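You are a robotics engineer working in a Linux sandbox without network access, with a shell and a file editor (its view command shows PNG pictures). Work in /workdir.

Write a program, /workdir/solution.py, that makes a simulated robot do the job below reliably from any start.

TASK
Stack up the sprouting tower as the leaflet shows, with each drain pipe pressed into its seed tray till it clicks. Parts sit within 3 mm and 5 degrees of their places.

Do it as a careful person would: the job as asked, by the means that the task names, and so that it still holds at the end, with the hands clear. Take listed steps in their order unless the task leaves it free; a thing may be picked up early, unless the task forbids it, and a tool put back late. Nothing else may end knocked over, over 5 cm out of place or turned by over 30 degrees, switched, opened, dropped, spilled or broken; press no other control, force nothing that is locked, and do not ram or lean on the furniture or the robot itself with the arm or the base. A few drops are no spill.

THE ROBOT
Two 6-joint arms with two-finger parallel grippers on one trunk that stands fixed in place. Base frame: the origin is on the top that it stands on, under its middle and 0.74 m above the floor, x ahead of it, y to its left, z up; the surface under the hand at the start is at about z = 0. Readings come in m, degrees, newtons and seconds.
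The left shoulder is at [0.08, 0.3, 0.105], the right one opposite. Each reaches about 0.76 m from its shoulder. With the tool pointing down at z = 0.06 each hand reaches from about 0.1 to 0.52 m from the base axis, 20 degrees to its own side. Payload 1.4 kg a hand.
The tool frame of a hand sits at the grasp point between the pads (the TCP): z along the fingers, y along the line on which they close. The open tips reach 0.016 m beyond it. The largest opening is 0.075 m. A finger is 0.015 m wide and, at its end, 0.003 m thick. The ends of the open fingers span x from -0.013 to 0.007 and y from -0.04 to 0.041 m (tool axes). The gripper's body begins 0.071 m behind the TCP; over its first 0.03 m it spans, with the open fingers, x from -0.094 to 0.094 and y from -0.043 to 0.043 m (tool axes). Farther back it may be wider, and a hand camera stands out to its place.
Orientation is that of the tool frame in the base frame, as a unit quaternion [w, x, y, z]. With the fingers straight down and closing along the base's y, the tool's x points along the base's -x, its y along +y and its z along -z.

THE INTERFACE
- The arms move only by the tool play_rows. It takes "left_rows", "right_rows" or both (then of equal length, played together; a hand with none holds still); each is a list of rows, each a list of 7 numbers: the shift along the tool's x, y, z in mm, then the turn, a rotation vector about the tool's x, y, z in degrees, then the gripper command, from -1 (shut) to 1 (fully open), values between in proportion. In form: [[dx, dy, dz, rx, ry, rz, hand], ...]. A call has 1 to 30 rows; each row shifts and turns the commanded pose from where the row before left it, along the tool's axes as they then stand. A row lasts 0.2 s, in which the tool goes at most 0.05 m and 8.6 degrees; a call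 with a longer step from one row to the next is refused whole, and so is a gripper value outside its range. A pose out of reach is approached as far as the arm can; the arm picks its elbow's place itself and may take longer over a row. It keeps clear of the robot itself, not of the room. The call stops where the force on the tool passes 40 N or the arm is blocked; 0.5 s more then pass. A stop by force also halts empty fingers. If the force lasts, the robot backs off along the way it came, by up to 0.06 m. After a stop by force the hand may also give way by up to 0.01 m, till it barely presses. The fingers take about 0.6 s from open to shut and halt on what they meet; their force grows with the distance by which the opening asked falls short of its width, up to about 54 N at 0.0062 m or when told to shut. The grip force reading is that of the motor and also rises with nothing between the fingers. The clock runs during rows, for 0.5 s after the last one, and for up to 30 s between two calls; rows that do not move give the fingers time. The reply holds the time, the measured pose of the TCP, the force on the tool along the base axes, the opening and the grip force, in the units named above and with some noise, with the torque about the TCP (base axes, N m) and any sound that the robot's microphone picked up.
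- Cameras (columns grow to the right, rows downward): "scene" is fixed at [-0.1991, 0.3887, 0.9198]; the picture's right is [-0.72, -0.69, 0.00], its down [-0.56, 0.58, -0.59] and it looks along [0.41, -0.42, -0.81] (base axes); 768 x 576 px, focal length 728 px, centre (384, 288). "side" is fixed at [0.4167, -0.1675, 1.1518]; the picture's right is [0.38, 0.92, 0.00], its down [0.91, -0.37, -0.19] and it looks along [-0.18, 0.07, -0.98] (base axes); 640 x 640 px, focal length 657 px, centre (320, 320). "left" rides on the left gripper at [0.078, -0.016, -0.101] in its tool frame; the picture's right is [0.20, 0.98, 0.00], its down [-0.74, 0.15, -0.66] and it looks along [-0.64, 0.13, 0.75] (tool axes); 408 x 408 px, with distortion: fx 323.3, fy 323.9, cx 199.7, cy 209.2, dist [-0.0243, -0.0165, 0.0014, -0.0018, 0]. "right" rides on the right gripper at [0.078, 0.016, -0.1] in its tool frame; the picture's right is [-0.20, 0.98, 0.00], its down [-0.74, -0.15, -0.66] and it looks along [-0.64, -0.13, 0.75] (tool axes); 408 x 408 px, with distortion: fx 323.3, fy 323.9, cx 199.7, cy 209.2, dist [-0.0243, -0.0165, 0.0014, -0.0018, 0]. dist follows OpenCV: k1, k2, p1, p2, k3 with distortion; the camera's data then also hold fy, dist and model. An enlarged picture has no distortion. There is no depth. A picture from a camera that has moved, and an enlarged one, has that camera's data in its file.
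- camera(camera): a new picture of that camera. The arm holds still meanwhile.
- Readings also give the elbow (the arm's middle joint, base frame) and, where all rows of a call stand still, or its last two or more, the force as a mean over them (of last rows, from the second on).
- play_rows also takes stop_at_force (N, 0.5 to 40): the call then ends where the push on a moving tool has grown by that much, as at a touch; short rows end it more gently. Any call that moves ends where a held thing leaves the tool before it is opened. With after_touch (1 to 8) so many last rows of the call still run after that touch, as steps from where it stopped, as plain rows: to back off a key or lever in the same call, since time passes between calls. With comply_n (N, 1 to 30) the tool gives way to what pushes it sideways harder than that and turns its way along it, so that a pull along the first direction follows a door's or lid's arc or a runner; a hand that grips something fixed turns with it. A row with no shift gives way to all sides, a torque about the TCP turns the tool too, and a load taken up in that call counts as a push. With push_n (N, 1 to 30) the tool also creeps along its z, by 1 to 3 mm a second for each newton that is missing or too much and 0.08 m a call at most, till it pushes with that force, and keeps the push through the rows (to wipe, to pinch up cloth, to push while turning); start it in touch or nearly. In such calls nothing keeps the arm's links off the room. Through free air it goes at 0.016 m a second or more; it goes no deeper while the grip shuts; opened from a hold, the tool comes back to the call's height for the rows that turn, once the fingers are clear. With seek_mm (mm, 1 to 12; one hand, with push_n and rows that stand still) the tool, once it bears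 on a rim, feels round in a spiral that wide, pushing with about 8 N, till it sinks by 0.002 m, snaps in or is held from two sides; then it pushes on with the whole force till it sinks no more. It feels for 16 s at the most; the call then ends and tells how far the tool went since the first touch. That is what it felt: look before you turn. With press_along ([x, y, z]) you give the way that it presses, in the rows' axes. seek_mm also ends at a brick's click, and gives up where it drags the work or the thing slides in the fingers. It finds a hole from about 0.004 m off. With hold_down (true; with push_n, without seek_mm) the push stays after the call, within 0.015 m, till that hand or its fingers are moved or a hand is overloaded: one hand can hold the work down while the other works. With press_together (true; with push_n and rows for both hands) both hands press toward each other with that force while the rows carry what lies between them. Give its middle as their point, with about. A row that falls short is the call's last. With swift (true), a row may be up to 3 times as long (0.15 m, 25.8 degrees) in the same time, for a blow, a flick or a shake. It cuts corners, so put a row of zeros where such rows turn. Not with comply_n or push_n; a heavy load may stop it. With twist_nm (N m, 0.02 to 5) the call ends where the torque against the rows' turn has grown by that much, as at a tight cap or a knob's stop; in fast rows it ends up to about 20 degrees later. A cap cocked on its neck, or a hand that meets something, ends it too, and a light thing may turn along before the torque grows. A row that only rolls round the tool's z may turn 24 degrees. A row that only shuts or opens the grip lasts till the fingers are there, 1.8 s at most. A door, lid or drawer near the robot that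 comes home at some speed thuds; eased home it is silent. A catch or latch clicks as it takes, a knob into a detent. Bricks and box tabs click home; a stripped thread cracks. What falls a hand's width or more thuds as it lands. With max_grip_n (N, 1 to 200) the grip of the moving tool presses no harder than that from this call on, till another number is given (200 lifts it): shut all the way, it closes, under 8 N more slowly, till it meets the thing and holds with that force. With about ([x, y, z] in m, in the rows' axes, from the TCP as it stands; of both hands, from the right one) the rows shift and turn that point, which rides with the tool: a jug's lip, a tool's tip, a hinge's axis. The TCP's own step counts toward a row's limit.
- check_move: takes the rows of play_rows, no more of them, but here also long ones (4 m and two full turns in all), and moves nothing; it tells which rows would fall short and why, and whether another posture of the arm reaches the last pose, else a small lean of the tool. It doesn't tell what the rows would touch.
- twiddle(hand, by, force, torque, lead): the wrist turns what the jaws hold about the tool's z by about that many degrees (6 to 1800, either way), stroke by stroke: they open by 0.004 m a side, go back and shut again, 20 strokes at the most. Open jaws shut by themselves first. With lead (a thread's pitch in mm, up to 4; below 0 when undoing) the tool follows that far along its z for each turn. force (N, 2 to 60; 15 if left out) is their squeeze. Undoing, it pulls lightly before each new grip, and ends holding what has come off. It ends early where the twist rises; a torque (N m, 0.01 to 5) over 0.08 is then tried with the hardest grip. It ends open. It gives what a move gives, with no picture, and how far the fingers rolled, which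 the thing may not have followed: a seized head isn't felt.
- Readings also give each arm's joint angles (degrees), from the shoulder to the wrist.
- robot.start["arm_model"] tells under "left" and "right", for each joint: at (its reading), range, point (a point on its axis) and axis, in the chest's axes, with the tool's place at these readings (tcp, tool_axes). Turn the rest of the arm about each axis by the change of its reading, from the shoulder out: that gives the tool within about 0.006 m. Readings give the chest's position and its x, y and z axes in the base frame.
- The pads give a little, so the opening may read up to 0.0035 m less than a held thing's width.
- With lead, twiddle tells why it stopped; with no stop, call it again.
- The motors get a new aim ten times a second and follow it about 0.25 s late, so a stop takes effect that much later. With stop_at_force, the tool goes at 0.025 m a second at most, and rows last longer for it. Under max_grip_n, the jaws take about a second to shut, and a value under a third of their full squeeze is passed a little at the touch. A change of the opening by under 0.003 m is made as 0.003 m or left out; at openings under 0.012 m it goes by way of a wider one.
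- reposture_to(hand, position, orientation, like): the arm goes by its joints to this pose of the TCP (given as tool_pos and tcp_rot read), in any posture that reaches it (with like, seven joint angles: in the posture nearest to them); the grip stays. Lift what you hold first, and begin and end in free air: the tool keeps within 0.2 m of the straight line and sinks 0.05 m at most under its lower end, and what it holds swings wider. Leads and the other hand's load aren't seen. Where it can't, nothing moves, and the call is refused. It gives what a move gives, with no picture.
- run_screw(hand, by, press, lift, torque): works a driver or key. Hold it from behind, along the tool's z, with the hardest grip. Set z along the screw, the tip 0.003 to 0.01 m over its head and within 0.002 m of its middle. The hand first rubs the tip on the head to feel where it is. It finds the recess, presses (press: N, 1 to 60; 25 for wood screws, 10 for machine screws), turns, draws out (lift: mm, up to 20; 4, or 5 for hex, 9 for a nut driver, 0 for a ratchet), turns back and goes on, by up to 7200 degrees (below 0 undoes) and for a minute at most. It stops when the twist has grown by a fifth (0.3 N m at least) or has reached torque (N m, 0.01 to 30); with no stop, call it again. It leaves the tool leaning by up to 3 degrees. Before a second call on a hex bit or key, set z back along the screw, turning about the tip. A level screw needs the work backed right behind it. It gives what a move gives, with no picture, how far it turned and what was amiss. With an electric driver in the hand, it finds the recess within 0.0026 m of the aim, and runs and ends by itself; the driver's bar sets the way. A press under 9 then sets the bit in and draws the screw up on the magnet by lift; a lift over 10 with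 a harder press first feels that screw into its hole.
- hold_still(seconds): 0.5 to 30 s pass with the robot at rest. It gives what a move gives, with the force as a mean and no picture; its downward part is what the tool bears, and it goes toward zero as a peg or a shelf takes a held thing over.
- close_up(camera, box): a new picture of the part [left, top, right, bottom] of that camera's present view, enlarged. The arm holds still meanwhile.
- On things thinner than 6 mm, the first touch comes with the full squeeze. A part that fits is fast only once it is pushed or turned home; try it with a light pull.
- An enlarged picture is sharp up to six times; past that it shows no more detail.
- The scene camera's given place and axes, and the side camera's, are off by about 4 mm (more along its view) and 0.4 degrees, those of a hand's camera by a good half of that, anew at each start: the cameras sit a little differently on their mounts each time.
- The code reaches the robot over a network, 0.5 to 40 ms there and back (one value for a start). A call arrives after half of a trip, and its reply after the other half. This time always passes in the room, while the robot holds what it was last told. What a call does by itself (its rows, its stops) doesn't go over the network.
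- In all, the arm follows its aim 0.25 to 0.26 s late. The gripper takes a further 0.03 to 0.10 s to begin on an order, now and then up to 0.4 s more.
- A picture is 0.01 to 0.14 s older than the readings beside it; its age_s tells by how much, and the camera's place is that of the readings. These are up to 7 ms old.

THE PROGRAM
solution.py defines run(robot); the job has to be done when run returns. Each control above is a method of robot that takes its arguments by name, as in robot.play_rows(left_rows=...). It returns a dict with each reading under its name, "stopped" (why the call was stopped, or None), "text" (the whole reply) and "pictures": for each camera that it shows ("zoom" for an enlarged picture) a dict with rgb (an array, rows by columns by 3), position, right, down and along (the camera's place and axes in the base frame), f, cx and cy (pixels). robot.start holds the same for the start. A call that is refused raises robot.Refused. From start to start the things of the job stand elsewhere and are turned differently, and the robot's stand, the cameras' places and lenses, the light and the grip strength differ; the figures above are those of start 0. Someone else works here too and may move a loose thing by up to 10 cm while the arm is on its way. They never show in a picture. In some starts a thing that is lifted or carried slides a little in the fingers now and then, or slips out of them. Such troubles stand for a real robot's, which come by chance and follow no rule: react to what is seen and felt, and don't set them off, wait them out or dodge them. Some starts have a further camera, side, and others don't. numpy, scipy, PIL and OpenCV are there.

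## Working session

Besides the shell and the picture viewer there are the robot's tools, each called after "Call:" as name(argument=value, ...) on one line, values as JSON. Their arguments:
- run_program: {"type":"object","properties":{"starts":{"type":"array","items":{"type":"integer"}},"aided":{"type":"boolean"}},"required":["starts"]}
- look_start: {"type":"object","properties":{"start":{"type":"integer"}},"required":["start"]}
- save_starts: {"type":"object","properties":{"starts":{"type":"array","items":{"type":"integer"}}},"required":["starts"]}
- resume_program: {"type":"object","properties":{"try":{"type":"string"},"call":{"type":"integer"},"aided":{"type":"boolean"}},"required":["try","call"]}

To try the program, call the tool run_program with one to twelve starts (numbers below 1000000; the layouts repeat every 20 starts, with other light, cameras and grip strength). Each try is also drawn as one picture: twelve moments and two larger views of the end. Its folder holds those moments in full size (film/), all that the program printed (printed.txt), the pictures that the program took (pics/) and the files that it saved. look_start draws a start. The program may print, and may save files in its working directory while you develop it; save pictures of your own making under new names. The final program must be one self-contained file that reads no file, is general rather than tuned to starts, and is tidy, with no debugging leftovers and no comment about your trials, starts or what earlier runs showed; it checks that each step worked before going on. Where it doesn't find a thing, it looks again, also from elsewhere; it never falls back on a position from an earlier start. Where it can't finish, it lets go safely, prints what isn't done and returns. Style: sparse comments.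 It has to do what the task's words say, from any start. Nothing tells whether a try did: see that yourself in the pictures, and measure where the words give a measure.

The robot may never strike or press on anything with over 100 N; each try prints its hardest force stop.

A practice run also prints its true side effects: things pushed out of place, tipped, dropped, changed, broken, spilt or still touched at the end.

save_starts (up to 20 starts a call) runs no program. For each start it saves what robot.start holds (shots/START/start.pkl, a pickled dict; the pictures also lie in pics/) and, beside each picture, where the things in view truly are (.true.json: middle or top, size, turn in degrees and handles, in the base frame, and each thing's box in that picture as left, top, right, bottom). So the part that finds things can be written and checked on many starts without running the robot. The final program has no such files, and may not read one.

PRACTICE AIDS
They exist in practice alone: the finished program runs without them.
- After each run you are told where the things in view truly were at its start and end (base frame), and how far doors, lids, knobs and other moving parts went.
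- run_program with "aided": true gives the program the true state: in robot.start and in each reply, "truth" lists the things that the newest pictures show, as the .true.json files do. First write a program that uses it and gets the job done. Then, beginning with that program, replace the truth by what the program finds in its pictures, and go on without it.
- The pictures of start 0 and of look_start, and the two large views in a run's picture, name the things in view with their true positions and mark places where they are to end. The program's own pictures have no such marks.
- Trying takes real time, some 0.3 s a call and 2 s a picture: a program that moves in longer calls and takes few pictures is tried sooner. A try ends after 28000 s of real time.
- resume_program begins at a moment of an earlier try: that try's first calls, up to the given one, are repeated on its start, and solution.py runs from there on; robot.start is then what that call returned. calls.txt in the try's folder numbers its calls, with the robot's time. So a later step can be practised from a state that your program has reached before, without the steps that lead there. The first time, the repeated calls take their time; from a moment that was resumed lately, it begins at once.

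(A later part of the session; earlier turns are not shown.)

```bash
cd /workdir && cat src/e_find.py src/f_plan.py
```

```text
# ---------------------------------------------------------------- finding things

AREA = np.array([[0.06, -0.70], [0.64, 0.46]])
BOARD_HALF, BOARD_TOP = 0.135, 0.008
BOARD_FACE = np.array([(a * BOARD_HALF, b * BOARD_HALF, BOARD_TOP) for a, b in ((-1, -1), (1, -1), (1, 1), (-1, 1))])
LEAFLET_FACE = np.array([(0, -0.21, 0), (0.153, -0.21, 0.265), (0.153, 0.21, 0.265), (0, 0.21, 0)])
LYING_TILT = {PIPE: 98.0, BELL: 90.0}


def wood_mask(view):
    r, g, b = np.moveaxis(view.rgb, 2, 0)
    return (r > g) & (g > b) & (b > 0.25 * r) & (b < 0.75 * r) & (g > 0.6 * r) & (g < 0.9 * r)


def colour_mask(view, colour):
    if colour == "dark":
        return colour_match(view.rgb, "white") * (1 - colour_mask(view, "white"))
    mask = colour_match(view.rgb, colour)
    if colour == "white":
        wood = wood_mask(view)
        blue = view.rgb[..., 2]
        level = np.median(blue[wood]) if wood.mean() > 0.03 else np.percentile(blue, 35)
        mask = mask * ramp(blue, 1.35 * level, 1.6 * level)
    return mask.astype(np.float32)


def open_mask(view, hiders, z=0.02):
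    """Where the picture shows the level z with nothing in the way."""
    w, h = (view.size // 6).astype(int)
    uv = (np.dstack(np.meshgrid(np.arange(w), np.arange(h))).reshape(-1, 2) + 0.5) * view.size / [w, h]
    points = view.on_level(uv, z)
    free = view.ray(uv)[:, 2] < -0.15
    for hider in hiders:
        if free.any():
            free[free] = hider.first_hit(view.eye, points[free]) > 1
    return cv2.resize(free.reshape(h, w).astype(np.float32), tuple(view.size.astype(int)))


def silhouette(view, body):
    mask = np.zeros(view.rgb.shape[:2], np.uint8)
    t = np.linspace(0, 2 * np.pi, 24, endpoint=False)
    shape = body.shape
    for pair in np.stack([shape.a, shape.b], 1)[shape.normal[:, 0] > 0.01]:
        uv = view.project(apply(body.T, np.vstack([np.c_[r * np.cos(t), r * np.sin(t), 0 * t + z] for r, z in pair])))
        cv2.fillConvexPoly(mask, cv2.convexHull(np.clip(uv, -5000, 5000).astype(np.int32)), 1)
    return mask


def colour_spots(view, shape, free, known, z=None):
    """Places where the picture has a patch of the shape's colour and size that no known body accounts for."""
    mask = colour_mask(view, shape.colour)
    for body in known:
        mask[cv2.dilate(silhouette(view, body), np.ones((5, 5))) > 0] = 0
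    cell, z = max(shape.radius / 8, 0.002), BOARD_TOP + shape.middle[2] if z is None else z
    x, y = np.meshgrid(*(np.arange(a, b, cell) for a, b in AREA.T))
    points = np.dstack([x, y, 0 * x + z])
    uv = view.project(points)
    seen = (view.sample(uv, free) * view.inside(uv) * (view.depth(points) > 0.03)).astype(np.float32)
    blur = 0.4 * cell * view.f / max(view.eye[2], 0.1)
    cover = view.sample(uv, cv2.GaussianBlur(mask, (0, 0), blur)) * seen
    n = int(2.4 * shape.extent / cell) + 1
    r = np.hypot(*np.mgrid[-n:n + 1, -n:n + 1]) * cell

    def share(region):
        kernel = np.float32(region / region.sum())
        weight = cv2.filter2D(seen, -1, kernel, borderType=cv2.BORDER_CONSTANT)
        return cv2.filter2D(cover, -1, kernel, borderType=cv2.BORDER_CONSTANT) / np.maximum(weight, 0.55)

    gap = 1.25 if shape.radius > 0.03 else 1.7
    score = share(r < 0.95 * shape.radius) - 0.8 * share((r > gap * shape.extent) & (r < (gap + 0.35) * shape.extent))
    size = int(shape.radius / cell) | 1
    peak = (score >= cv2.dilate(score, np.ones((size, size)))) & (score > (0.15 if shape is MESH else 0.3))
    return list(points[peak][np.argsort(-score[peak])][:8])


def nearest_patch(view, body, least=0.1):
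    """Where a small body would be if it were the patch of its colour next to where it is expected."""
    scale = view.f / view.depth(body.middle)
    r = body.shape.radius * scale
    mask = colour_mask(view, body.shape.colour)
    score = cv2.GaussianBlur(mask, (0, 0), 0.6 * r) - cv2.GaussianBlur(mask, (0, 0), 2 * r)
    v, u = np.indices(mask.shape)
    at = view.project(body.middle)
    score *= np.exp(-0.5 * (np.hypot(u - at[0], v - at[1]) / (0.018 * scale)) ** 2)
    _, best, _, uv = cv2.minMaxLoc(score)
    if best > least:
        return view.eye + view.ray(uv) * view.depth(body.middle)


def resting_axes(shape):
    lying = [rot(UP, a) @ rot([0, 1, 0], LYING_TILT[shape]) @ UP for a in range(0, 360, 15)] if shape in LYING_TILT else []
    return [UP, -UP] + lying if shape is not BASIN else [UP]


def identify(view, shape, point, others=(), depth_doubt=0.004):
    """The pose in which a shape that rests near this point fits the picture best."""
    guesses = [body_at(shape, point, axis, shape.middle[2]) for axis in resting_axes(shape)]
    ray = unit(point - view.eye)
    if shape not in LYING_TILT:
        fits = [fit(g, [view], np.diag([0.013, 0.013, depth_doubt]), 6, others) for g in guesses]
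        return max((fit(f, [view], 0.002, 3, others) for f in fits), key=lambda f: f.support * (1 if f.axis[2] > 0 else 0.75))
    mask, free = colour_mask(view, shape.colour), open_mask(view, list(others) + view.hiders, point[2])
    scale = view.f / view.depth(point)
    shrink = min(1.0, 1500 / scale)
    pad = int(0.04 * scale * shrink)
    signed = cv2.copyMakeBorder(cv2.resize((2 * mask - 1) * free, None, fx=shrink, fy=shrink, interpolation=cv2.INTER_AREA),
                                pad, pad, pad, pad, cv2.BORDER_CONSTANT)
    ranked, reach = [], int(0.008 * scale * shrink)
    for guess in guesses:
        outline = cv2.resize(silhouette(view, guess).astype(np.float32), None, fx=shrink, fy=shrink, interpolation=cv2.INTER_AREA)
        x, y, w, h = cv2.boundingRect((outline > 0).astype(np.uint8))
        if w:
            window = signed[y + pad - reach:y + pad + h + reach, x + pad - reach:x + pad + w + reach]
            _, overlap, _, at = cv2.minMaxLoc(cv2.matchTemplate(window, outline[y:y + h, x:x + w], cv2.TM_CCORR))
            moved = view.on_level(view.project(point) + (np.array(at) - reach) / shrink, point[2])
            ranked.append((overlap, guess.moved(pose(np.eye(3), moved - point))))
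    ranked = [guess for _, guess in sorted(ranked, key=lambda r: -r[0])]
    chosen = []
    for guess in ranked:
        if len(chosen) < 5 and all(angle(guess.axis, c.axis) > 25 for c in chosen):
            chosen.append(guess)
    doubt = 0.0015 * np.eye(3) + depth_doubt * np.outer(ray, ray)
    fits = [fit(guess, [view], doubt, 9, others) for guess in chosen] + [fit(g, [view], 0.005, 3, others) for g in guesses[:2]]
    return max(fits, key=lambda f: f.score * min(1, f.seen / 80))


def greenness(view, body):
    """Above zero for the trays' yellowish green, below zero for the lid's."""
    r, g, b = view.rgb[(silhouette(view, body) > 0) & (colour_match(view.rgb, "green") > 0.9)].T
    return float(np.clip((np.median((r - b) / g) - 0.08) / 0.06, -1, 1)) if len(g) else 0.0


def share_seen(view, body, others=()):
    points = apply(body.T, body.shape.rings(10))
    free = view.inside(view.project(points)) & (view.depth(points) > 0.03)
    for hider in [*view.hiders, *others]:
        if free.any():
            free[free] = hider.first_hit(view.eye, points[free]) > 1
    return free.mean()


def find_plate(view, corners, colour, free, low, high):
    """Where a flat four-cornered face of that colour stands: its pose on the table, and how well it fits."""
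    mask = cv2.GaussianBlur(colour_mask(view, colour), (0, 0), 1.5)
    rest = wood_mask(view).astype(np.float32) if colour == "dark" else 1 - mask
    rim = np.vstack([np.linspace(a, b, 24)[1:-1] for a, b in zip(corners, np.roll(corners, -1, 0))])
    inward = np.repeat([unit(d) for d in np.roll(corners, -2, 0) - np.roll(corners, -1, 0)], 22, 0)
    best = (low + high) / 2
    for span, step, turns, band in (((high - low) / 2, 0.008, (-10, -5, 0, 5, 10), 0.009), ((0.009, 0.009), 0.0015, range(-4, 5), 0.004)):
        x, y = np.meshgrid(*(c + np.arange(-s, s + 1e-6, step) for c, s in zip(best, span)))
        places, options = np.c_[x.ravel(), y.ravel(), 0 * x.ravel()], []
        for yaw in np.add(turns, best[2] if len(best) > 2 else 0):
            inner, outer = (view.project(places[:, None] + (rim + s * band * inward) @ rot(UP, yaw).T) for s in (1, -1))
            score = view.sample(inner, mask) * view.sample(outer, rest) * view.sample(inner, free) * view.inside(inner) * view.inside(outer)
            k = score.mean(1).argmax()
            options.append((score[k].mean(), *places[k, :2], yaw))
        quality, *best = max(options)
    return pose(rot(UP, best[2]), [best[0], best[1], 0]), quality


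def fingertip(view):
    """The end of the finger that rises from the foot of an enlarged picture, if it stands out clearly."""
    red = cv2.GaussianBlur(view.rgb[..., 0], (0, 0), 1.2)
    h, w = red.shape
    behind = np.percentile(red[:h // 3, w // 4:-w // 4], 3)
    labels = cv2.connectedComponents((red < 0.72 * behind).astype(np.uint8))[1]
    finger = labels == 1 + np.bincount(labels[-h // 8:, w // 4:-w // 4].ravel(), minlength=2)[1:].argmax()
    rows, mm = np.flatnonzero(finger.any(1)), view.f / 138
    if not len(rows) or not h / 4 < rows[0] < 0.7 * h:
        return None
    band = finger[rows[0] + int(mm):rows[0] + int(2 * mm)]
    if 3.7 < band.sum(1).mean() / mm < 4.8:
        return np.array([np.nonzero(band)[1].mean() + 0.5, rows[0]])


# ---------------------------------------------------------------- planning

JOINT_WEIGHT = np.array([1.0, 1.0, 0.8, 0.5, 0.4, 0.3])
TRAVEL_ROOM = 0.02


@functools.lru_cache(maxsize=None)
def hand_points(side, opening_mm):
    """Balls that cover a hand, in its tool frame. They swell with the distance from the tips, as the doubt does."""
    balls = []
    for z in (16, 13, 9, 4, -2, -10, -18, -26, -34, -46, -60):
        x0, x1, y0, y1 = (np.interp(-z, -FINGER[:, 0], FINGER[:, k]) for k in range(1, 5))
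        xs = np.linspace(x0, x1, min(7, 2 + int((x1 - x0) / 6)))
        balls += [(x, s * (opening_mm / 2 + y), z, 0) for x in xs for y in (y0, y1) for s in (1, -1)]
    balls += [(x, y, z, 0) for x in np.linspace(-95, 8, 6) for y in np.linspace(-52, 52, 5) for z in (-66, -95)]
    balls += [(-44, 0, z, 40) for z in (-110, -140, -170, -200)]
    y = -16 if side == "left" else 16
    balls += [(x, y * x / 87, -112, 9) for x in (10, 25, 40, 55, 70)] + [(87, y, -108, 19)]
    balls = np.array(balls, float) * 1e-3
    balls[:, 3] += 0.05 * np.maximum(np.linalg.norm(balls[:, :3] - [0, 0, 0.016], axis=1) - 0.02, 0)
    return balls


def arm_points(side, q, opening, held=None):
    T, joints = forward(side, q)
    balls = hand_points(side, round(opening * 1e3))
    if held is not None:
        rings = apply(held.T, held.shape.rings(24 if held.extent > 0.03 else 8))
        balls = np.vstack([balls, np.c_[rings, np.zeros(len(rings))]])
    links = np.vstack([np.linspace(joints[2], joints[3], 6), np.linspace(joints[3], joints[4], 3)])
    return np.vstack([np.c_[apply(T, balls[:, :3]), balls[:, 3]], np.c_[links, np.full(9, 0.055)]])


class Obstacles:
    def __init__(self, solids):
        self.solids = list(solids)
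        self.middles = np.array([s.middle for s in self.solids]).reshape(-1, 3)
        self.extents = np.array([s.extent for s in self.solids])

    def clearance(self, balls, enough):
        near = cdist(self.middles, balls[:, :3]) - self.extents[:, None] - balls[:, 3] < enough
        for k in np.flatnonzero(near.any(1)):
            enough = min(enough, (self.solids[k].distance(balls[near[k], :3]) - balls[near[k], 3]).min())
        return enough


def own_clearance(side, q, balls):
    """How far a hand keeps from its own arm's foot and upper arm."""
    _, joints = forward(side, q)
    links = np.vstack([np.linspace(arm_base(side), joints[0], 3), np.linspace(joints[0], joints[1], 7)])
    return (cdist(links, balls[:-9, :3]) - balls[:-9, 3]).min() - 0.05


def find_path(side, start, goal, opening, held, obstacles):
    """Corners of a path between two postures that keeps clear, or None."""
    def room(q):
        balls = arm_points(side, q, opening, held)
        return min(obstacles.clearance(balls, TRAVEL_ROOM), own_clearance(side, q, balls))

    ends = [(forward(side, q)[0][:3, 3], room(q) - 0.002) for q in (start, goal)]

    def clear(q):
        p = forward(side, q)[0][:3, 3]
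        return room(q) >= min([TRAVEL_ROOM] + [r + 0.25 * max(np.linalg.norm(p - e) - 0.01, 0) for e, r in ends])

    def passable(a, b):
        n = int(np.abs((b - a) * JOINT_WEIGHT).max() / 1.5) + 1
        return all(clear(a + (b - a) * k / n) for k in sorted(range(1, n), key=lambda k: -(k & -k)))

    rng, nodes, known = np.random.default_rng(1), [start, goal], {}
    for spread in (0, 0.4, 0.8, 1.3):
        for _ in range(120 if spread else 0):
            q = start + (goal - start) * np.clip(rng.uniform(-0.3, 1.3), 0, 1)
            q = np.clip(q + spread * rng.normal([0, -8, -8, 0, 0, 0], [10, 14, 16, 14, 8, 12]), Q_LOW + 4, Q_HIGH - 4)
            if np.abs(inverse(side, forward(side, q)[0])[0] - q).max() < 0.1 and q[2] > 38 and clear(q):
                nodes.append(q)
        cost = cdist(nodes * JOINT_WEIGHT, nodes * JOINT_WEIGHT) + 8.0
        for _ in range(60):
            for (a, b), ok in known.items():
                cost[a, b] = cost[b, a] = cost[a, b] if ok else np.inf
            before = dijkstra(cost, indices=1, return_predecessors=True)[1]
            if before[0] < 0:
                break
            route = [0]
            while route[-1] != 1:
                route.append(before[route[-1]])
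            for a, b in zip(route, route[1:]):
                if (a, b) not in known:
                    known[a, b] = passable(nodes[a], nodes[b])
                if not known[a, b]:
                    break
            else:
                return [nodes[k] for k in route]


def within_reach(side, T, margin=4.0):
    """This pose, or the one leaning outward from it by as little as lets the arm get there."""
    across = heading(bearing(T[:3, 3] - arm_base(side)) - 90)
    for lean in range(0, 46, 3):
        leaning = pose(rot(across, lean) @ T[:3, :3], T[:3, 3])
        if inverse(side, leaning)[1] > margin:
            return leaning


def finger_chord(direction, depth):
    """The two ends of the line across a finger's face, that far behind its foremost point in a direction (mm)."""
    edge = np.vstack([FINGER[:, [1, 3, 0]], FINGER[::-1, [2, 3, 0]]]) * [1, 0, 1]
    level = edge @ direction - (FINGER[0, 0] * direction[2] + max(FINGER[0, 1:3] * direction[0])) + depth
    ends = [a + (b - a) * s / (s - t) for a, b, s, t in zip(edge, np.roll(edge, -1, 0), level, np.roll(level, -1)) if (s > 0) != (t > 0)]
    return np.array(ends[:2])


class Hold:
    """A way to take a part. Its axis lies in the fingers' plane, at `slant` degrees from pointing at the wrist."""

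    def __init__(self, shape, slant, point, height, width, play, final, cost):
        R = rot([0, 1, 0], 180 + slant)
        self.body = Body(shape, pose(R, (point - R[:, 2] * height) * 1e-3))
        self.width, self.opening, self.final, self.cost = width * 1e-3, (width + play) * 1e-3, final, cost


def end_hold(shape, slant, tips, level, width, play, cost=0.0, aside=0.0):
    """From one end, with the tips at the height `tips` and the axis through the middle of the pads `level` behind them."""
    axis = rot([0, 1, 0], 180 + slant)[:, 2]
    way = 1 if abs(slant) < 90 else -1
    point = finger_chord(-way * axis, level).mean(0) + [0, aside, 0]
    return Hold(shape, slant, point, tips + way * level, width, play, way > 0, cost)


def side_hold(shape, slant, edge, depth, width, play, cost=0.0):
    """From the side, with the tips `depth` past the axis and the fingers reaching up to the height `edge`."""
    R = rot([0, 1, 0], 180 + slant)
    ends = finger_chord(R[:, 0] * np.sign(R[2, 0]), depth)
    return Hold(shape, slant, ends[(ends @ R[:, 2]).argmax()], edge, width, play, False, cost)


HOLDS = {
    TRAY: [end_hold(TRAY, a, 29, 16, 3, 19, abs(a - 15) / 25, s * 56.5) for a in (-15, 0, 10, 20, 30, 38, 46) for s in (1, -1)],
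    MESH: [end_hold(MESH, a, 7, 7, 34, 14, abs(a - 10) / 15) for a in (-10, 0, 10, 18, 26, 34)],
    LID: [end_hold(LID, a, 16.5, 8, 24, 16, abs(a - 10) / 15) for a in (-10, 0, 10, 18, 26, 34, 42)],
    BELL: [end_hold(BELL, a, 13, 6, 26, 9, abs(a - 12) / 20) for a in (0, 10, 18, 26, 34, 42)]
    + [end_hold(BELL, 180 + a, 11, 6, 26, 9) for a in (0, 15, 30)]
    + [side_hold(BELL, a, 11, 8, 26, 9) for a in (-105, -90, -75, 90, 105, 120)],
    PIPE: [end_hold(PIPE, a, tips, 6, 12, 10, abs(a - 11) / 6 + (tips - 11.5) / 2) for a in (5, 11, 17, 24) for tips in (11.5, 13.5, 15)]
    + [end_hold(PIPE, 180 + a, 6, 3, 9.6, 9) for a in (0, 12, 24)]
    + [side_hold(PIPE, a, 10.5, 4.5, 16, 7, abs(a + 92) / 25 if a < 0 else 2) for a in (-115, -102, -92, -82, -70, 110, 122, 133)],
}


def way_out(body):
    """The direction in which a resting part is lifted."""
    return body.axis * np.sign(body.axis[2]) if abs(body.axis[2]) > 0.9 else UP


def best_pose(side, held, body, way, lifts, opening, things, supports, step=10):
    """The best tool pose for having `held` (in the tool's frame) where `body` is, coming in along `way`.

    The tool must get there, and to the first of the `lifts` before it, with no change of lean. Gives (cost, pose).
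    """
    y = np.cross(UP, body.axis) if abs(body.axis[2]) < 0.9 else np.cross(body.axis, [1.0, 0, 0])
    level = pose(np.c_[unit(np.cross(y, body.axis)), unit(y), body.axis], body.origin)
    cheapest, back = (np.inf, None), inv(held.T)
    for spin in range(0, 360, step):
        T = level @ pose(rot(UP, spin), 0) @ back
        q, margin = inverse(side, T)
        if margin > 3:
            margin = min(margin, inverse(side, shifted(T, way * lifts[0]))[1])
        cost = 12 / max(margin, 1) + (q[4] / 45) ** 2 + (q[5] / 120) ** 2
        if margin < 3 or abs(q[4]) > 75 or cost >= cheapest[0]:
            continue
        balls = arm_points(side, q, opening)
        if supports.clearance(balls, 0.002) < 0.0012 or own_clearance(side, q, balls) < 0.005:
            continue
        room = 0.008
        for lift in (0, *lifts):
            room = things.clearance(balls + [*way * lift, 0], room)
        if room > 0.0005:
            cheapest = min(cheapest, (cost + 3 * (1 - room / 0.008) ** 2, T), key=lambda b: b[0])
    return cheapest
```

```bash
cd /workdir && cat src/g_room.py dev/hook.py
```

```text
# ---------------------------------------------------------------- the map of the room

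COUNT = {BASIN: 1, TRAY: 3, PIPE: 3, MESH: 3, BELL: 3, LID: 1}
TABLE = box((-1, 2), (-2, 2), (-0.2, 0))
CLUTTER = box((0.1, 0.7), (-0.8, 0.8), (0, 0.06))
MAST = [bar([0, 0, 0], [0, 0, 0.06], 0.048), bar([-0.01, 0, 0.1], [-0.15, 0, 0.8], 0.033)]
BOARD = box((-BOARD_HALF, BOARD_HALF), (-BOARD_HALF, BOARD_HALF), (0, BOARD_TOP))
SOCKET = Shape("socket", "dark", [(5.3, 0), (9, 0), (9, 9), (5.3, 9)])
SOCKET_PLACES = [(-0.045, y, BOARD_TOP) for y in (-0.028, -0.072, -0.116)]
STAND = Convex(np.vstack([LEAFLET_FACE, LEAFLET_FACE[[0, 3]] + [0.2, 0, 0]]))
BEHIND_STAND = box((0.22, 0.5), (-1.2, 1.2), (0, 1))
BESIDE_BOARD = box((-0.5, 0.5), (0.33, 0.9), (0, 0.1))


def carrying(a, b):
    """The least motion that takes the body a to where b is."""
    R = turn_onto(a.axis, b.axis)
    return pose(R, b.origin - R @ a.origin)


class Room:
    """Where things are, as the first camera that saw them has it."""

    def __init__(self):
        self.loose, self.tower = [], []
        self.plates = {}
        self.supports, self.fixtures, self.screens = [TABLE], list(MAST), list(MAST)

    def find_furniture(self, view, offset):
        free = open_mask(view, view.hiders)
        for name, face, colour, low, high in (("leaflet", LEAFLET_FACE, "white", (0.35, -0.35), (0.68, 0.1)),
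                                              ("tray board", BOARD_FACE, "dark", (0.2, -0.08), (0.5, 0.3)),
                                              ("mesh board", BOARD_FACE, "dark", (0.2, -0.58), (0.5, -0.2))):
            if self.plates.get(name, (None, 0))[1] < 0.3:
                T, quality = find_plate(view, face, colour, free, np.array(low), np.array(high))
                if quality > self.plates.get(name, (None, 0.2 if colour == "white" else 0.1))[1]:
                    self.plates[name] = (shifted(T, -offset * [1, 1, 0]), quality)
        places = {name: T for name, (T, _) in self.plates.items()}
        self.supports = [TABLE] + [BOARD.moved(T) for name, T in places.items() if name != "leaflet"]
        self.fixtures, self.screens = list(MAST), list(MAST)
        if "leaflet" in places:
            self.screens.append(STAND.moved(places["leaflet"], 0.006))
            self.fixtures += [STAND.moved(places["leaflet"], 0.003), BEHIND_STAND.moved(places["leaflet"])]
        if "tray board" in places:
            self.fixtures += [body_at(SOCKET, apply(places["tray board"], p)) for p in SOCKET_PLACES]
            self.fixtures.append(BESIDE_BOARD.moved(places["tray board"]))

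    def parts(self, shape):
        return [b for b in self.loose if b.shape is shape]

    def missing(self):
        return [shape for shape, n in COUNT.items() if sum(b.shape is shape for b in self.loose + self.tower) < n]

    def base(self):
        return [b for b in self.tower if b.shape in (BASIN, TRAY)][-1]

    def tiers(self, base):
        """The trays and the basin from the top down, given where the topmost of them is seen."""
        return [b.moved(carrying(self.base(), base)) for b in self.tower[::-1] if b.shape in (BASIN, TRAY)]

    def outline(self, base):
        """The tower's trays as one solid, and its basin, given where the topmost of them is seen."""
        *trays, basin = self.tiers(base)
        return [Body(STACKS[len(trays) - 1], base.T), basin] if trays else [basin]

    def grounded(self, body, eye):
        """The body, slid along the line of sight till it rests on the table or a board."""
        ray = (body.middle - eye) / (eye[2] - body.middle[2])
        rings, supports = apply(body.T, body.shape.rings()), Obstacles([TABLE] if body.shape is BASIN else self.supports)
        for drop in np.arange(-0.02, 0.02, 0.0005):
            if supports.clearance(np.c_[rings + ray * drop, np.zeros(len(rings))], 0.001) < 0.0003:
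                return body.moved(translation(ray * drop))
        return body

    def recognise(self, eye, view, group, spot, others):
        """Take a closer look at a patch of colour; gives the part that it is, if any."""
        close = eye.look(hull(body_at(group[0], spot, UP, group[0].middle[2]), 0.014), view.hiders)
        options = []
        for shape in group:
            point = close.on_level(close.project(spot), 0.005 + eye.offset[2] + shape.middle[2])
            body = identify(close, shape, point, others, 0.006)
            if body.score > 0.5 and body.seen > 60:
                colour = {TRAY: 0.25, LID: -0.25}.get(shape, 0) * greenness(close, body)
                options.append((body.score + colour, body))
        if options:
            rank, body = max(options, key=lambda o: o[0])
            if rank > 0.55 and share_seen(close, body) > 0.4:
                return body

    def view(self, eye, hiders):
        return eye.look(None, hiders + [s.moved(translation(eye.offset)) for s in self.screens])

    def in_view(self, eye, view, parts, share):
        """Those of the parts that this view shows: each with its body there and what stands round it."""
        placed = {b: b.moved(translation(eye.offset)) for b in self.loose + self.tower}
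        for part in parts:
            others = [body for b, body in placed.items() if b is not part and not b.shape.small]
            if share_seen(view, placed[part], others) > share:
                yield part, placed[part], others

    def register(self, eye, view, near=None):
        """Learn a camera's offset from the parts that it sees; with `near`, from those round that point."""
        offsets = []
        parts = [b for b in self.loose + self.tower[:len(self.tower) == 1] if near is not None or not b.shape.small]
        parts.sort(key=lambda b: 0 if near is None else np.linalg.norm(b.middle - near))
        for part, body, others in self.in_view(eye, view, parts, 0.55):
            if part.shape.small:
                middle = nearest_patch(view, body, 0.25)
            else:
                seen = fit(body, [view], np.diag([0.012, 0.012, 0.004]), 4, others)
                middle = seen.middle if seen.score > 0.5 else None
            if middle is not None:
                offsets.append((middle - part.middle) * [1, 1, 0])
            if len(offsets) == 5:
                break
        if offsets:
            offsets = np.array(offsets)
            votes = np.exp(-0.5 * (cdist(offsets, offsets) / 0.008) ** 2)
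            best = np.argmax(votes.sum(1) - 20 * np.linalg.norm(offsets - eye.offset, axis=1))
            eye.offset = np.clip(votes[best] @ offsets / votes[best].sum(), -0.035, 0.035)

    def forget_moved(self, eye, view):
        for part, body, others in list(self.in_view(eye, view, self.loose + self.tower[:len(self.tower) == 1], 0.65)):
            if part.shape.small:
                inside = silhouette(view, body) > 0
                there = colour_mask(view, part.shape.colour)[inside].mean() > 0.35
            else:
                seen = fit(body, [view], 0.004, 3, others)
                there = seen.score > 0.4 and np.linalg.norm(seen.middle - body.middle) < 0.012
            if not there:
                (self.loose if part in self.loose else self.tower).remove(part)

    def search(self, eye, view, wanted, slack=0.0):
        """Add the wanted kinds of part that this view shows and the map lacks. The view may be off by `slack`."""
        shift = translation(eye.offset)
        for group in ((TRAY, LID), (MESH, BASIN), (BELL,), (PIPE,)):
            if not set(group) & set(wanted) & set(self.missing()):
                continue
            known = [b.moved(shift) for b in self.loose + self.tower]
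            free = open_mask(view, view.hiders, -0.004 if group[0].colour == "white" else 0.02)
            for spot in colour_spots(view, group[0], free, known):
                guess = body_at(group[0], spot, UP, group[0].middle[2])
                if set(group) & set(self.missing()) and not any(b.shape in group and self.overlap(guess, b, slack) for b in known):
                    body = self.recognise(eye, view, group, spot, [b for b in known if not b.shape.small])
                    if body is not None and body.shape in self.missing() and not any(self.overlap(body, b, slack) for b in known):
                        known.append(body)
                        self.enter(self.grounded(body.moved(inv(shift)), view.eye - eye.offset))

    def enter(self, body):
        if body.shape is BASIN:
            self.tower = [body_at(BASIN, body.origin * [1, 1, 0])]
        else:
            self.loose.append(body)

    @staticmethod
    def overlap(a, b, slack=0.0):
        near = 0.011 + slack * (a.shape is b.shape) if a.shape.small or b.shape.small else 0.06
        return np.linalg.norm(a.middle - b.middle) < near


# ======== development hooks
import pickle, time, os, io, sys, traceback
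np.set_printoptions(precision=3,suppress=True,linewidth=170)
LOG=[]; EVENTS=open('events.txt','w') if __name__!='__main__' else sys.stdout
_print=print
def ev(*a):
    _print(f"[{REC.n} {REC.t:.0f}s]",*a,file=EVENTS,flush=True)
def print(*a):
    ev(*a)
    if not str(a[0]).startswith(' '): _print(f"[{REC.n}]",*a)
KNOWN=[]
def watch_truth(truth):
    out=[]
    for t in truth:
        c=np.array(t.get('centre',[9,9,9]));same=[k for k in KNOWN if k[0]==t['name']]
        k=min(same,key=lambda k:np.linalg.norm(k[1]-c),default=None)
        if k is not None and np.linalg.norm(k[1]-c)<1e-5 and k[2]==t.get('tilt'): continue
        if k is not None and np.linalg.norm(k[1]-c)<0.004: KNOWN[:]=[x for x in KNOWN if x is not k]
        KNOWN.append((t['name'],c,t.get('tilt')))
        b=[k[1] for k in KNOWN if 'basin' in k[0]]
        if b and np.linalg.norm((c-b[-1])[:2])<0.012 and 'basin' not in t['name']: out.append(f"{t['name'].split()[-1]}({(c-b[-1])[0]*1e3:.0f},{(c-b[-1])[1]*1e3:.0f},{c[2]*1e3:.0f}/{t['tilt']})")
        elif REC.n>3 and c[2]<0.045: out.append(f"{t['name'].split()[-1]}@{c}/{t.get('tilt')}")
    if out: ev('    TRUE',*out)
class Rec:
    def __init__(s,robot): s._r=robot; s.start=robot.start; s.Refused=robot.Refused; s.n=0; s.t=0
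    def __getattr__(s,name):
        f=getattr(s._r,name)
        def call(**k):
            s.n+=1
            r=f(**k); s.t=r.get('time_s',s.t)
            if r.get('truth'): watch_truth(r['truth'])
            if name!='close_up':
                LOG.append(dict(n=s.n,call=name,args=k,r={a:b for a,b in r.items() if a!='pictures'}))
                for l in r['text'].split('\n'):
                    if 'sound' in l.lower() or 'hear' in l.lower(): ev('SOUND',l)
                if r.get('stopped'): ev('STOP',r['stopped'])
            return r
        return call
def overlay(view,b,others,plain):
    im=np.ascontiguousarray(view.rgb[:,:,::-1]).astype(np.uint8)
    e=Edges(b,[view],others,3,300,plain)
    if e.n:
        like=(e.strength*np.exp(-0.5*(e.at/0.8)**2)).max(1)
        for u,l in zip(e.uv,like): cv2.circle(im,(int(u[0]*16-8),int(u[1]*16-8)),14,(255,0,255) if l<0.3 else (255,255,0),-1,cv2.LINE_AA,4)
    cv2.putText(im,f"{view.n} {b.shape.name} {b.score:.2f} n{b.seen}",(4,14),0,0.5,(0,255,255),1)
    return im
_fit=fit; _vinit=View.__init__; PENDING={}
def vinit(s,*a,**k): _vinit(s,*a,**k); s.n=REC.n
View.__init__=vinit
def flush():
    for (n,name),(v,b,o,p) in PENDING.items(): cv2.imwrite(f'fit/{n:04d}_{name}.jpg',overlay(v,b,o,p))
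    PENDING.clear()
VIEWS={};FITS=[]
def fit(guess,views,shift,tilt,others=(),plain=False,count=260):
    b=_fit(guess,views,shift,tilt,others,plain,count)
    if PENDING and all(k[0]<views[0].n for k in PENDING): flush()
    if callable(others): others=others(b)
    f=sys._getframe(1);chain=[]
    while f and len(chain)<9: chain.append(f.f_code.co_name);f=f.f_back
    caller=[c for c in chain if c not in ('track','<genexpr>','<listcomp>','within','refind','likeliest')][0]
    if caller not in ('forget_moved','register'):
        many=caller=='identify' or 'refind' in chain or '<genexpr>' in chain
        for v in views:
            key=(v.n,b.shape.name)
            if key not in PENDING or not many or b.support>PENDING[key][1].support: PENDING[key]=(v,b,list(others),plain)
        if caller!='identify' and 'refind' not in chain:
            for v in views: VIEWS[v.n]=(v.T,v.hiders)
            FITS.append(dict(n=[v.n for v in views],caller=caller,guess=guess,shift=shift,tilt=tilt,others=list(others),plain=plain,out=b))
            ev(f"     fit {caller} {b.shape.name} {b.score:.2f} n{b.seen} d{b.doubt*1e3:.2f} moved {np.round((b.middle-guess.middle)*1e3,1)} {angle(b.axis,guess.axis):.1f}")
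    return b
_refind=refind
def refind(body,view,others=(),bulk=None):
    b=_refind(body,view,others,bulk);VIEWS[view.n]=(view.T,view.hiders)
    FITS.append(dict(n=[view.n],caller='refind',guess=body,others=list(others(b) if callable(others) else others),bulk=bulk and bulk.name,out=b))
    ev(f"     fit refind {b.shape.name} {b.score:.2f} n{b.seen} moved {np.round((b.middle-body.middle)*1e3,1)} {angle(b.axis,body.axis):.1f}")
    return b
def brief(x):
    if isinstance(x,Body): return f"{x.shape.name}@{np.round(x.middle,3)}/{angle(x.axis,UP):.0f},{bearing(x.axis):.0f}"
    if isinstance(x,Shape): return x.name
    if isinstance(x,Arm): return x.side
    if isinstance(x,Camera): return x.name
    if isinstance(x,Hold): return f"hold{HOLDS[x.body.shape].index(x)}"
    if isinstance(x,(list,tuple)): return '('+' '.join(brief(v) for v in x[:16])+')'
    if isinstance(x,np.ndarray): return str(np.round(x[:3,3],3) if x.shape==(4,4) else np.round(x,3))
    return str(x)[:20]
def traced(cls,name,args=2):
    f=getattr(cls,name)
    def g(s,*a,**k):
        t=time.process_time(); ev('>',name,*[brief(x) for x in a[:args]]); r=f(s,*a,**k)
        if r is not None or time.process_time()-t>3: ev('<',name,brief(r),f'cpu {time.process_time()-t:.1f}')
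        return r
    setattr(cls,name,g)
for _n in ('calibrate','survey','choose','sight','close_in','meeting','hand_over','place','back_off','travel','post','set_down'):
    if hasattr(Job,_n): traced(Job,_n)
SHAPES={s.name:s for s in (BASIN,TRAY,PIPE,MESH,BELL,LID,SOCKET,HUB,*STACKS)}
class P(pickle.Pickler):
    def persistent_id(s,o):
        if isinstance(o,Rec): return ('robot',)
        if isinstance(o,Shape): return ('shape',o.name)
        if isinstance(o,Hold): return ('hold',o.body.shape.name,HOLDS[o.body.shape].index(o))
        if isinstance(o,type) and o.__name__ in ('Job','Room','Arm','Camera','Body','Convex'): return ('class',o.__name__)
class U(pickle.Unpickler):
    def persistent_load(s,p):
        return REC if p[0]=='robot' else SHAPES[p[1]] if p[0]=='shape' else globals()[p[1]] if p[0]=='class' else HOLDS[SHAPES[p[1]]][p[2]]
def checkpoint(name):
    f=getattr(Job,name)
    def g(job,*a):
        if name=='add': ev('MAP',brief(job.room.loose),'TOWER',brief(job.room.tower[:1]),len(job.room.tower),'offsets',job.left.offset,job.right.offset)
        for c in job.cameras+[x.camera for x in job.arms]: c.lens['rgb']=np.zeros(c.lens['rgb'].shape[:2]+(0,),np.uint8)
        P(open(f'state/{REC.n}.pkl','wb')).dump(job); ev('CHECKPOINT',name,REC.n); return f(job,*a)
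    setattr(Job,name,g)
for _n in ('add','hand_over','place'): checkpoint(_n)
_run=run; _Job=Job
def run(robot):
    global REC,Job
    REC=Rec(robot); os.makedirs('fit',exist_ok=True); os.makedirs('state',exist_ok=True)
    if robot.start.get('time_s',0)>0:
        src,n=open('/workdir/resume.txt').read().split(); REC.n=int(n)
        job=U(open(f'/workdir/runs/{src}/state/{n}.pkl','rb')).load(); job.prepare=lambda:None; del STEPS[:len(job.room.tower)-1]
        class Job(_Job):
            def __new__(c,robot): return job
        _Job.prepare=lambda s:None; del job.prepare
    try: _run(REC)
    finally:
        flush(); P(open('fits.pkl','wb')).dump((VIEWS,FITS)); pickle.dump(LOG,open('log.pkl','wb')); _print('cpu',round(time.process_time()))
```

```bash
cd /workdir && sed -n 1,330p src/h_job.py
```

```text
# ---------------------------------------------------------------- the job

STEPS = [TRAY, PIPE, MESH, BELL] * 3 + [LID]
FOOT, FLOOR, BOSS, PLUG = 0.008, 0.012, 0.0165, 0.007
WATCHING_ROOM = 0.31
STIFFNESS = np.array([80.0, 80.0, 80.0, 10.0, 10.0, 10.0])


def seat_of(shape, base):
    """The height of a part's seat over the origin of the basin or tray that takes it, how far above the seat it
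    first meets an edge, and how far above the seat the fingers let it go."""
    if shape in (TRAY, LID):
        return base.shape.high - FOOT, FOOT, 0.0
    return {PIPE: (BOSS - PLUG, PLUG, 0.0), MESH: (FLOOR, TRAY.high - FLOOR, 0.0), BELL: (FLOOR, 0.021, 0.0065)}[shape]


def offset_in(base, body):
    """A body's distance from another's axis, its height along it, and the angle between their axes."""
    p = apply(inv(base.T), body.origin)
    return math.hypot(p[0], p[1]), p[2], angle(base.axis, body.axis)


def squared(held, hold):
    """A part's pose in the tool's frame, once the flat of the fingers has set it straight."""
    middle = [held.middle[0], hold.body.middle[1], held.middle[2]]
    return body_at(held.shape, middle, held.axis * [1, 0, 1], held.shape.middle[2])


def rest_posture(side, outward, radius=0.22, height=0.2, lean=20):
    yaw = outward if side == "left" else -outward
    return inverse(side, pose(tool_axes(yaw, lean), arm_base(side) + heading(yaw) * radius + UP * height))[0]


class Job:
    def __init__(self, robot):
        self.room = Room()
        self.left, self.right = Arm(robot, "left"), Arm(robot, "right")
        self.arms = [self.left, self.right]
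        self.cameras = [Camera(robot, name) for name in ("scene", "side") if name in robot.start["pictures"]]
        self.rest = {arm: rest_posture(arm.side, 80) for arm in self.arms}
        self.failed, self.rng = [], np.random.default_rng(0)

    def other(self, arm):
        return self.left if arm is self.right else self.right

    @staticmethod
    def solids(arm, margin=0.0):
        return arm_solids(arm.side, arm.q, arm.opening, margin) + ([arm.held.moved(arm.T)] if arm.held else [])

    def surroundings(self, arm, leave_out=()):
        """The things that an arm must keep clear of, and the faces that they stand on."""
        room, shift = self.room, translation(arm.offset)
        things = [s.moved(shift) for s in room.fixtures + room.loose + room.tower if s not in leave_out]
        return things, [s.moved(shift) for s in room.supports]

    def obstacles(self, arm):
        """All that is in an arm's way. Loose things may have been moved, so it keeps above their height everywhere."""
        things, supports = self.surroundings(arm)
        return Obstacles(things + supports + self.solids(self.other(arm), 0.005) + [CLUTTER])

    def travel(self, arm, goal):
        corners = find_path(arm.side, arm.q, goal, arm.opening, arm.held, self.obstacles(arm))
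        if corners is None:
            raise Setback(f"no free path for the {arm.side} arm")
        arm.sweep(corners)

    def hover(self, arm, T, way, least, most):
        """Travel to a pose from which the tool can go straight in to T."""
        obstacles, options = self.obstacles(arm), []
        for lift in np.linspace(least, most, 5):
            above = within_reach(arm.side, shifted(T, way * lift))
            if above is not None:
                q = inverse(arm.side, above)[0]
                room = obstacles.clearance(arm_points(arm.side, q, arm.opening, arm.held), TRAVEL_ROOM)
                options.append((0.1 * lift - room, lift, q))
        if not options:
            raise Setback("the way in is out of reach")
        self.travel(arm, min(options, key=lambda o: o[0])[2])

    def withdraw(self, arm, shift):
        arm.exit = None
        path = [within_reach(arm.side, T, 1.0) for T in line(arm.T, shifted(arm.T, shift), 0.008)]
        path = [inverse(arm.side, T)[0] for T in path if T is not None]
        if path:
            arm.follow(path)

    def park(self, arm):
        if np.abs(arm.q - self.rest[arm]).max() > 5:
            self.travel(arm, self.rest[arm])

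    # ---- looking

    def calibrate(self, arm):
        """Find where the hand's camera truly sits, from where it sees the fingertips."""
        rays = {}
        for outward in (12, 55, 75, 0, -68, -80, 35, 100):
            self.travel(arm, rest_posture(arm.side, outward, 0.19, 0.17, 5))
            for s in {1, -1} - set(rays):
                tip = np.array([0.007, s * (arm.opening / 2 + 0.0016), 0.0155])
                view = arm.look(apply(arm.T, [tip]))
                uv = fingertip(view)
                if uv is not None:
                    ray = unit(view.ray(uv)) @ arm.T[:3, :3]
                    rays[s] = (np.eye(3) - np.outer(ray, ray), tip)
            if len(rays) == 2:
                eye = np.linalg.solve(sum(P for P, _ in rays.values()), sum(P @ tip for P, tip in rays.values()))
                if max(np.linalg.norm(P @ (eye - tip)) for P, tip in rays.values()) < 0.0004:
                    arm.mount, arm.blind = pose(arm.mount[:3, :3], eye), 0.0004
                    return
                rays = {}

    def arms_in(self, camera):
        shift = translation(camera.offset - (self.left.offset + self.right.offset) / 2)
        return [s.moved(shift) for arm in self.arms for s in self.solids(arm)]

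    def glance(self):
        """Bring the map up to date with the fixed cameras."""
        wanted = [BASIN] if any(arm.held for arm in self.arms) else COUNT
        for camera in self.cameras:
            view = self.room.view(camera, self.arms_in(camera))
            if camera is not self.cameras[0]:
                self.room.register(camera, view)
            self.room.forget_moved(camera, view)
            self.room.search(camera, view, wanted)

    def survey(self, wanted, enough, rounds=3):
        """Look for the wanted kinds of part from one place after another, till there is enough."""
        self.glance()
        if enough():
            return
        for arm in self.arms:
            self.park(arm)
        self.glance()
        looks = [(self.left, -35), (self.right, -40), (self.right, 15), (self.left, -65), (self.left, -8), (self.right, 50),
                 (self.right, -12), (self.right, -70)]
        for radius, lean in ((0.17, 3), (0.33, 10), (0.1, -10))[:rounds]:
            for arm, outward in looks:
                if not enough() and not arm.held:
                    self.park(self.other(arm))
                    arm.set_opening(OPEN)
                    self.travel(arm, rest_posture(arm.side, outward, radius, 0.17 if lean > 0 else 0.13, lean))
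                    view = self.room.view(arm, self.solids(self.other(arm)))
                    self.room.register(arm, view)
                    self.room.search(arm, view, wanted, 0.022)

    def prepare(self):
        scene = self.cameras[0]
        self.room.find_furniture(scene.look(None, self.arms_in(scene)), scene.offset)
        area = np.array([(x, y, 0.02) for x in np.linspace(0.18, 0.52, 8) for y in np.linspace(-0.55, 0.33, 20)])
        for arm in self.arms:
            arm.sync()
            self.calibrate(arm)
            options = [rest_posture(arm.side, a, r, 0.19, lean) for a in (70, 90) for r, lean in ((0.22, 20), (0.38, 25))]
            hidden = [np.min([s.first_hit(scene.T[:3, 3], area) for s in arm_solids(arm.side, q, OPEN)], 0) < 1 for q in options]
            self.rest[arm] = options[int(np.argmin(np.sum(hidden, 1) + np.array([0, 6, 1, 7])))]
            self.park(arm)
        for camera in self.cameras:
            self.room.find_furniture(camera.look(None, self.arms_in(camera)), camera.offset)
        self.survey(COUNT, lambda: all(shape.small for shape in self.room.missing()), 1)

    # ---- choosing

    def base(self):
        return self.room.base()

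    def tower_at(self, base):
        """The top of the tower but for its topmost basin or tray, given where that one is seen."""
        tower, motion = self.room.tower, carrying(self.base(), base)
        k = tower.index(self.base())
        return [b.moved(motion) for b in tower[k + 1:] + [b for b in tower[:k] if b.shape in (BASIN, TRAY)][-1:]]

    def placing(self, arm, held, opening):
        """The cost and the tool pose of putting a held part on its seat."""
        base = self.base().moved(translation(arm.offset))
        height, entry, release = seat_of(held.shape, base)
        if held.shape in (TRAY, LID) and np.linalg.norm((base.origin - arm_base(self.other(arm).side))[:2]) < WATCHING_ROOM:
            return np.inf, None
        things, supports = self.surroundings(arm, [b for b in self.room.tower if b.shape not in (BASIN, TRAY)])
        seat = body_at(held.shape, base.at(height + release), base.axis)
        lifts = (entry - release + 0.008, entry + 0.025)
        cost, T = best_pose(arm.side, held, seat, base.axis, lifts, opening, Obstacles(things), Obstacles(supports))
        if T is not None and held.shape is PIPE:
            lever = jacobian(arm.side, inverse(arm.side, T)[0], seat.origin)[2, 3:5] * 180 / math.pi
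            cost += (np.linalg.norm(lever) / 0.025) ** 2
        return cost, T

    def picking(self, arm, part, hold):
        body = part.moved(translation(arm.offset))
        things, supports = self.surroundings(arm, [part])
        lifts = (min(0.02, 1.3 * part.extent), 0.035, 0.05)
        return best_pose(arm.side, hold.body, body, way_out(body), lifts, hold.opening, Obstacles(things), Obstacles(supports))

    def choose(self, shape):
        """The part, arm and hold that do this step most easily."""
        options, onward = [], {}
        for arm in self.arms:
            for hold in HOLDS[shape]:
                if hold.final:
                    onward[arm, hold] = self.placing(arm, hold.body, hold.opening)[0]
        astray = [b for b in self.room.parts(shape) if offset_in(self.base(), b)[0] < BASIN.radius]
        for part in astray or self.room.parts(shape):
            for arm in self.arms:
                passed_on = 3 + min(cost + h.cost for (a, h), cost in onward.items() if a is not arm)
                for hold in HOLDS[shape]:
                    cost = hold.cost + min(onward.get((arm, hold), passed_on), passed_on + 12)
                    cost += sum(2 + 2 * (a is arm and h is hold) for p, a, h in self.failed if Room.overlap(p, part))
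                    if cost < min([o[0] for o in options], default=np.inf):
                        options.append((cost + self.picking(arm, part, hold)[0], part, arm, hold))
        cost, *choice = min(options, key=lambda o: o[0], default=(np.inf,))
        if cost == np.inf:
            raise Setback(f"no way to get at a {shape.name}")
        return choice

    # ---- taking

    def sight(self, arm, expected, others, hiders=()):
        """A first look at a part that should be near where it is expected."""
        shape = expected.shape
        if not shape.small:
            view = arm.look(hull(expected, 0.025), hiders)
            seen = refind(expected, view, others)
            return seen if seen.score > 0.45 and seen.support > 15 else None
        view = arm.look(hull(expected, 0.03), hiders)
        others = [b for b in others if not b.shape.small]
        spots = colour_spots(view, shape, open_mask(view, view.hiders + others, expected.middle[2]), [], expected.middle[2])
        spots.sort(key=lambda p: np.linalg.norm(p - expected.middle))
        for spot, reach in [(p, 0.014) for p in spots[:1]] + [(expected.middle, 1)] + [(p, 0.03) for p in spots[:2]]:
            if np.linalg.norm(spot - expected.middle) < reach:
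                close = arm.look(hull(body_at(shape, spot, UP, shape.middle[2]), 0.011), hiders)
                alike = fit(expected.moved(translation(spot - expected.middle)), [close], 0.005, 6, others)
                seen = max((track(b, [close], 0.001, 2, others) for b in (alike, identify(close, shape, spot, others, 0.006))),
                           key=lambda b: b.score)
                if seen.score > 0.58 and seen.seen > 80:
                    return seen

    def close_in(self, arm, seen, T, hold, way, others, hiders=()):
        """Go in to the tool pose T at a part, correcting by sight on the way, and shut the fingers."""
        small = seen.shape.small
        size = {PIPE: 0.0007, BELL: 0.001}.get(seen.shape, 0.0015)
        outside, tip = 0.02 if small else 0.024, np.array([0, 0, 0.012])
        for lift in (outside + 0.012, outside, 0, 0, 0):
            goal = shifted(T, way * lift)
            goal = within_reach(arm.side, goal, 1.0) if lift > outside else goal
            if goal is None:
                continue
            arm.exit = way * (0.07 - lift)
            tolerance = leeway(size, way * size * (2.5 if lift else 0.8), T[:3, 1] * (0.0007 if lift else 0.002))
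            if np.linalg.norm(goal[:3, 3] - arm.T[:3, 3]) > 0.004:
                arm.glide(goal, 0.008 if lift else 0.004, lift > 0)
            if lift <= outside:
                arm.settle(goal, tip, tolerance, 1.8)
            now = track(seen, [arm.look(hull(seen, 0.006), hiders)], 0.003 if lift else 0.0015, 3 if lift else 2, others)
            if now.score < 0.4 or np.linalg.norm(now.middle - seen.middle) > (0.012 if lift else 0.005):
                raise Setback(f"the {seen.shape.name} is not where it was")
            T, seen = carrying(seen, now) @ T, now
            miss = np.linalg.norm(gauge(tolerance) @ arm.error(T, tip)[:3])
            if not lift and miss < 1.6:
                break
        else:
            if miss > 3:
                raise Setback(f"the fingers did not get round the {seen.shape.name}")
        before = arm.T
        arm.set_opening(0)
        if not max(hold.width - 0.0042, 0.001) < arm.opening < hold.width + (0.003 if small else 0.004):
            arm.set_opening(hold.opening)
            raise Setback(f"the fingers missed the {seen.shape.name}")
        arm.hold, arm.held = hold, squared(seen.moved(inv(before)), hold)

    def check_load(self, arm, view=None, others=()):
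        """See how the held part lies in the fingers now; it can only have slid or swung between them."""
        body, R = arm.held.moved(arm.T), arm.T[:3, :3]
        view = view or arm.look(hull(body, 0.012))

        def within(start, shift, tilt):
            return track(start, [view], R * [shift, 0.0006, shift], R * [1.0, tilt, 1.0], others)

        seen = within(body, 0.001, 2)
        if seen.score < 0.6:
            wider = max((within(within(body, s, t), 0.001, 2) for s, t in ((0.003, 7), (0.006, 16))), key=lambda b: b.score)
            seen = wider if wider.score > seen.score + 0.05 else seen
        if seen.score < 0.4:
            raise Setback(f"the {body.shape.name} can't be seen in the fingers")
        arm.held = seen.moved(inv(arm.T))
        return seen

    def fetch(self, shape):
        self.survey([shape], lambda: self.room.parts(shape))
        part, arm, hold = self.choose(shape)
        self.failed.append((part, arm, hold))
        self.park(self.other(arm))
        arm.set_opening(max(hold.opening, 0.04))
        self.hover(arm, self.picking(arm, part, hold)[1], way_out(part), 0.045, 0.09)
        self.room.register(arm, self.room.view(arm, []), part.middle)
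        self.room.loose.remove(part)
        others = [b.moved(translation(arm.offset)) for b in self.room.loose + self.room.tower]
        seen = self.sight(arm, part.moved(translation(arm.offset)), others)
        if seen is None:
            raise Setback(f"the {shape.name} has gone from its place")
        arm.offset[2] = np.clip(seen.middle[2] - part.middle[2], -0.012, 0.012)
        found = seen.moved(translation(-arm.offset))
        self.room.loose = [part if b.shape is shape and Room.overlap(b, found, 0.005) else b for b in self.room.loose] + [found]
        T = self.picking(arm, found, hold)[1]
        if T is None:
            raise Setback(f"the {shape.name} lies otherwise than thought")
        if np.linalg.norm(rotvec(T[:3, :3] @ arm.T[:3, :3].T)) > 25:
            self.hover(arm, T, way_out(found), 0.045, 0.09)
            seen = self.sight(arm, seen, others) or seen
            T = carrying(found.moved(translation(arm.offset)), seen) @ T
        arm.set_opening(hold.opening)
        others = [b.moved(translation(arm.offset)) for b in self.room.loose + self.room.tower if b is not found]
        self.close_in(arm, seen, T, hold, way_out(seen), others)
        self.room.loose.remove(found)
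        self.withdraw(arm, way_out(seen) * 0.07)
        self.check_load(arm)
        return arm

    def meeting(self, giver, taker):
        """Poses in mid air at which the taker can get the part from the giver."""
        shape, rng, options = giver.held.shape, self.rng, []
        holds = [(h.cost + self.placing(taker, h.body, h.opening)[0], h) for h in HOLDS[shape] if h.final]
        holds = [h for h in sorted(holds, key=lambda h: h[0])[:6] if h[0] < np.inf]
        around = [Obstacles(self.surroundings(arm)[0] + [CLUTTER]) for arm in (giver, taker)]
        toward, nothing = bearing(arm_base(taker.side) - arm_base(giver.side)), Obstacles([])
        for n in range(400):
            if len(options) > 12 or options and n > 120:
                break
            point = rng.uniform([0.2, -0.06, 0.11], [0.4, 0.14, 0.22])
            rise = math.radians(rng.uniform(0, 80))
```

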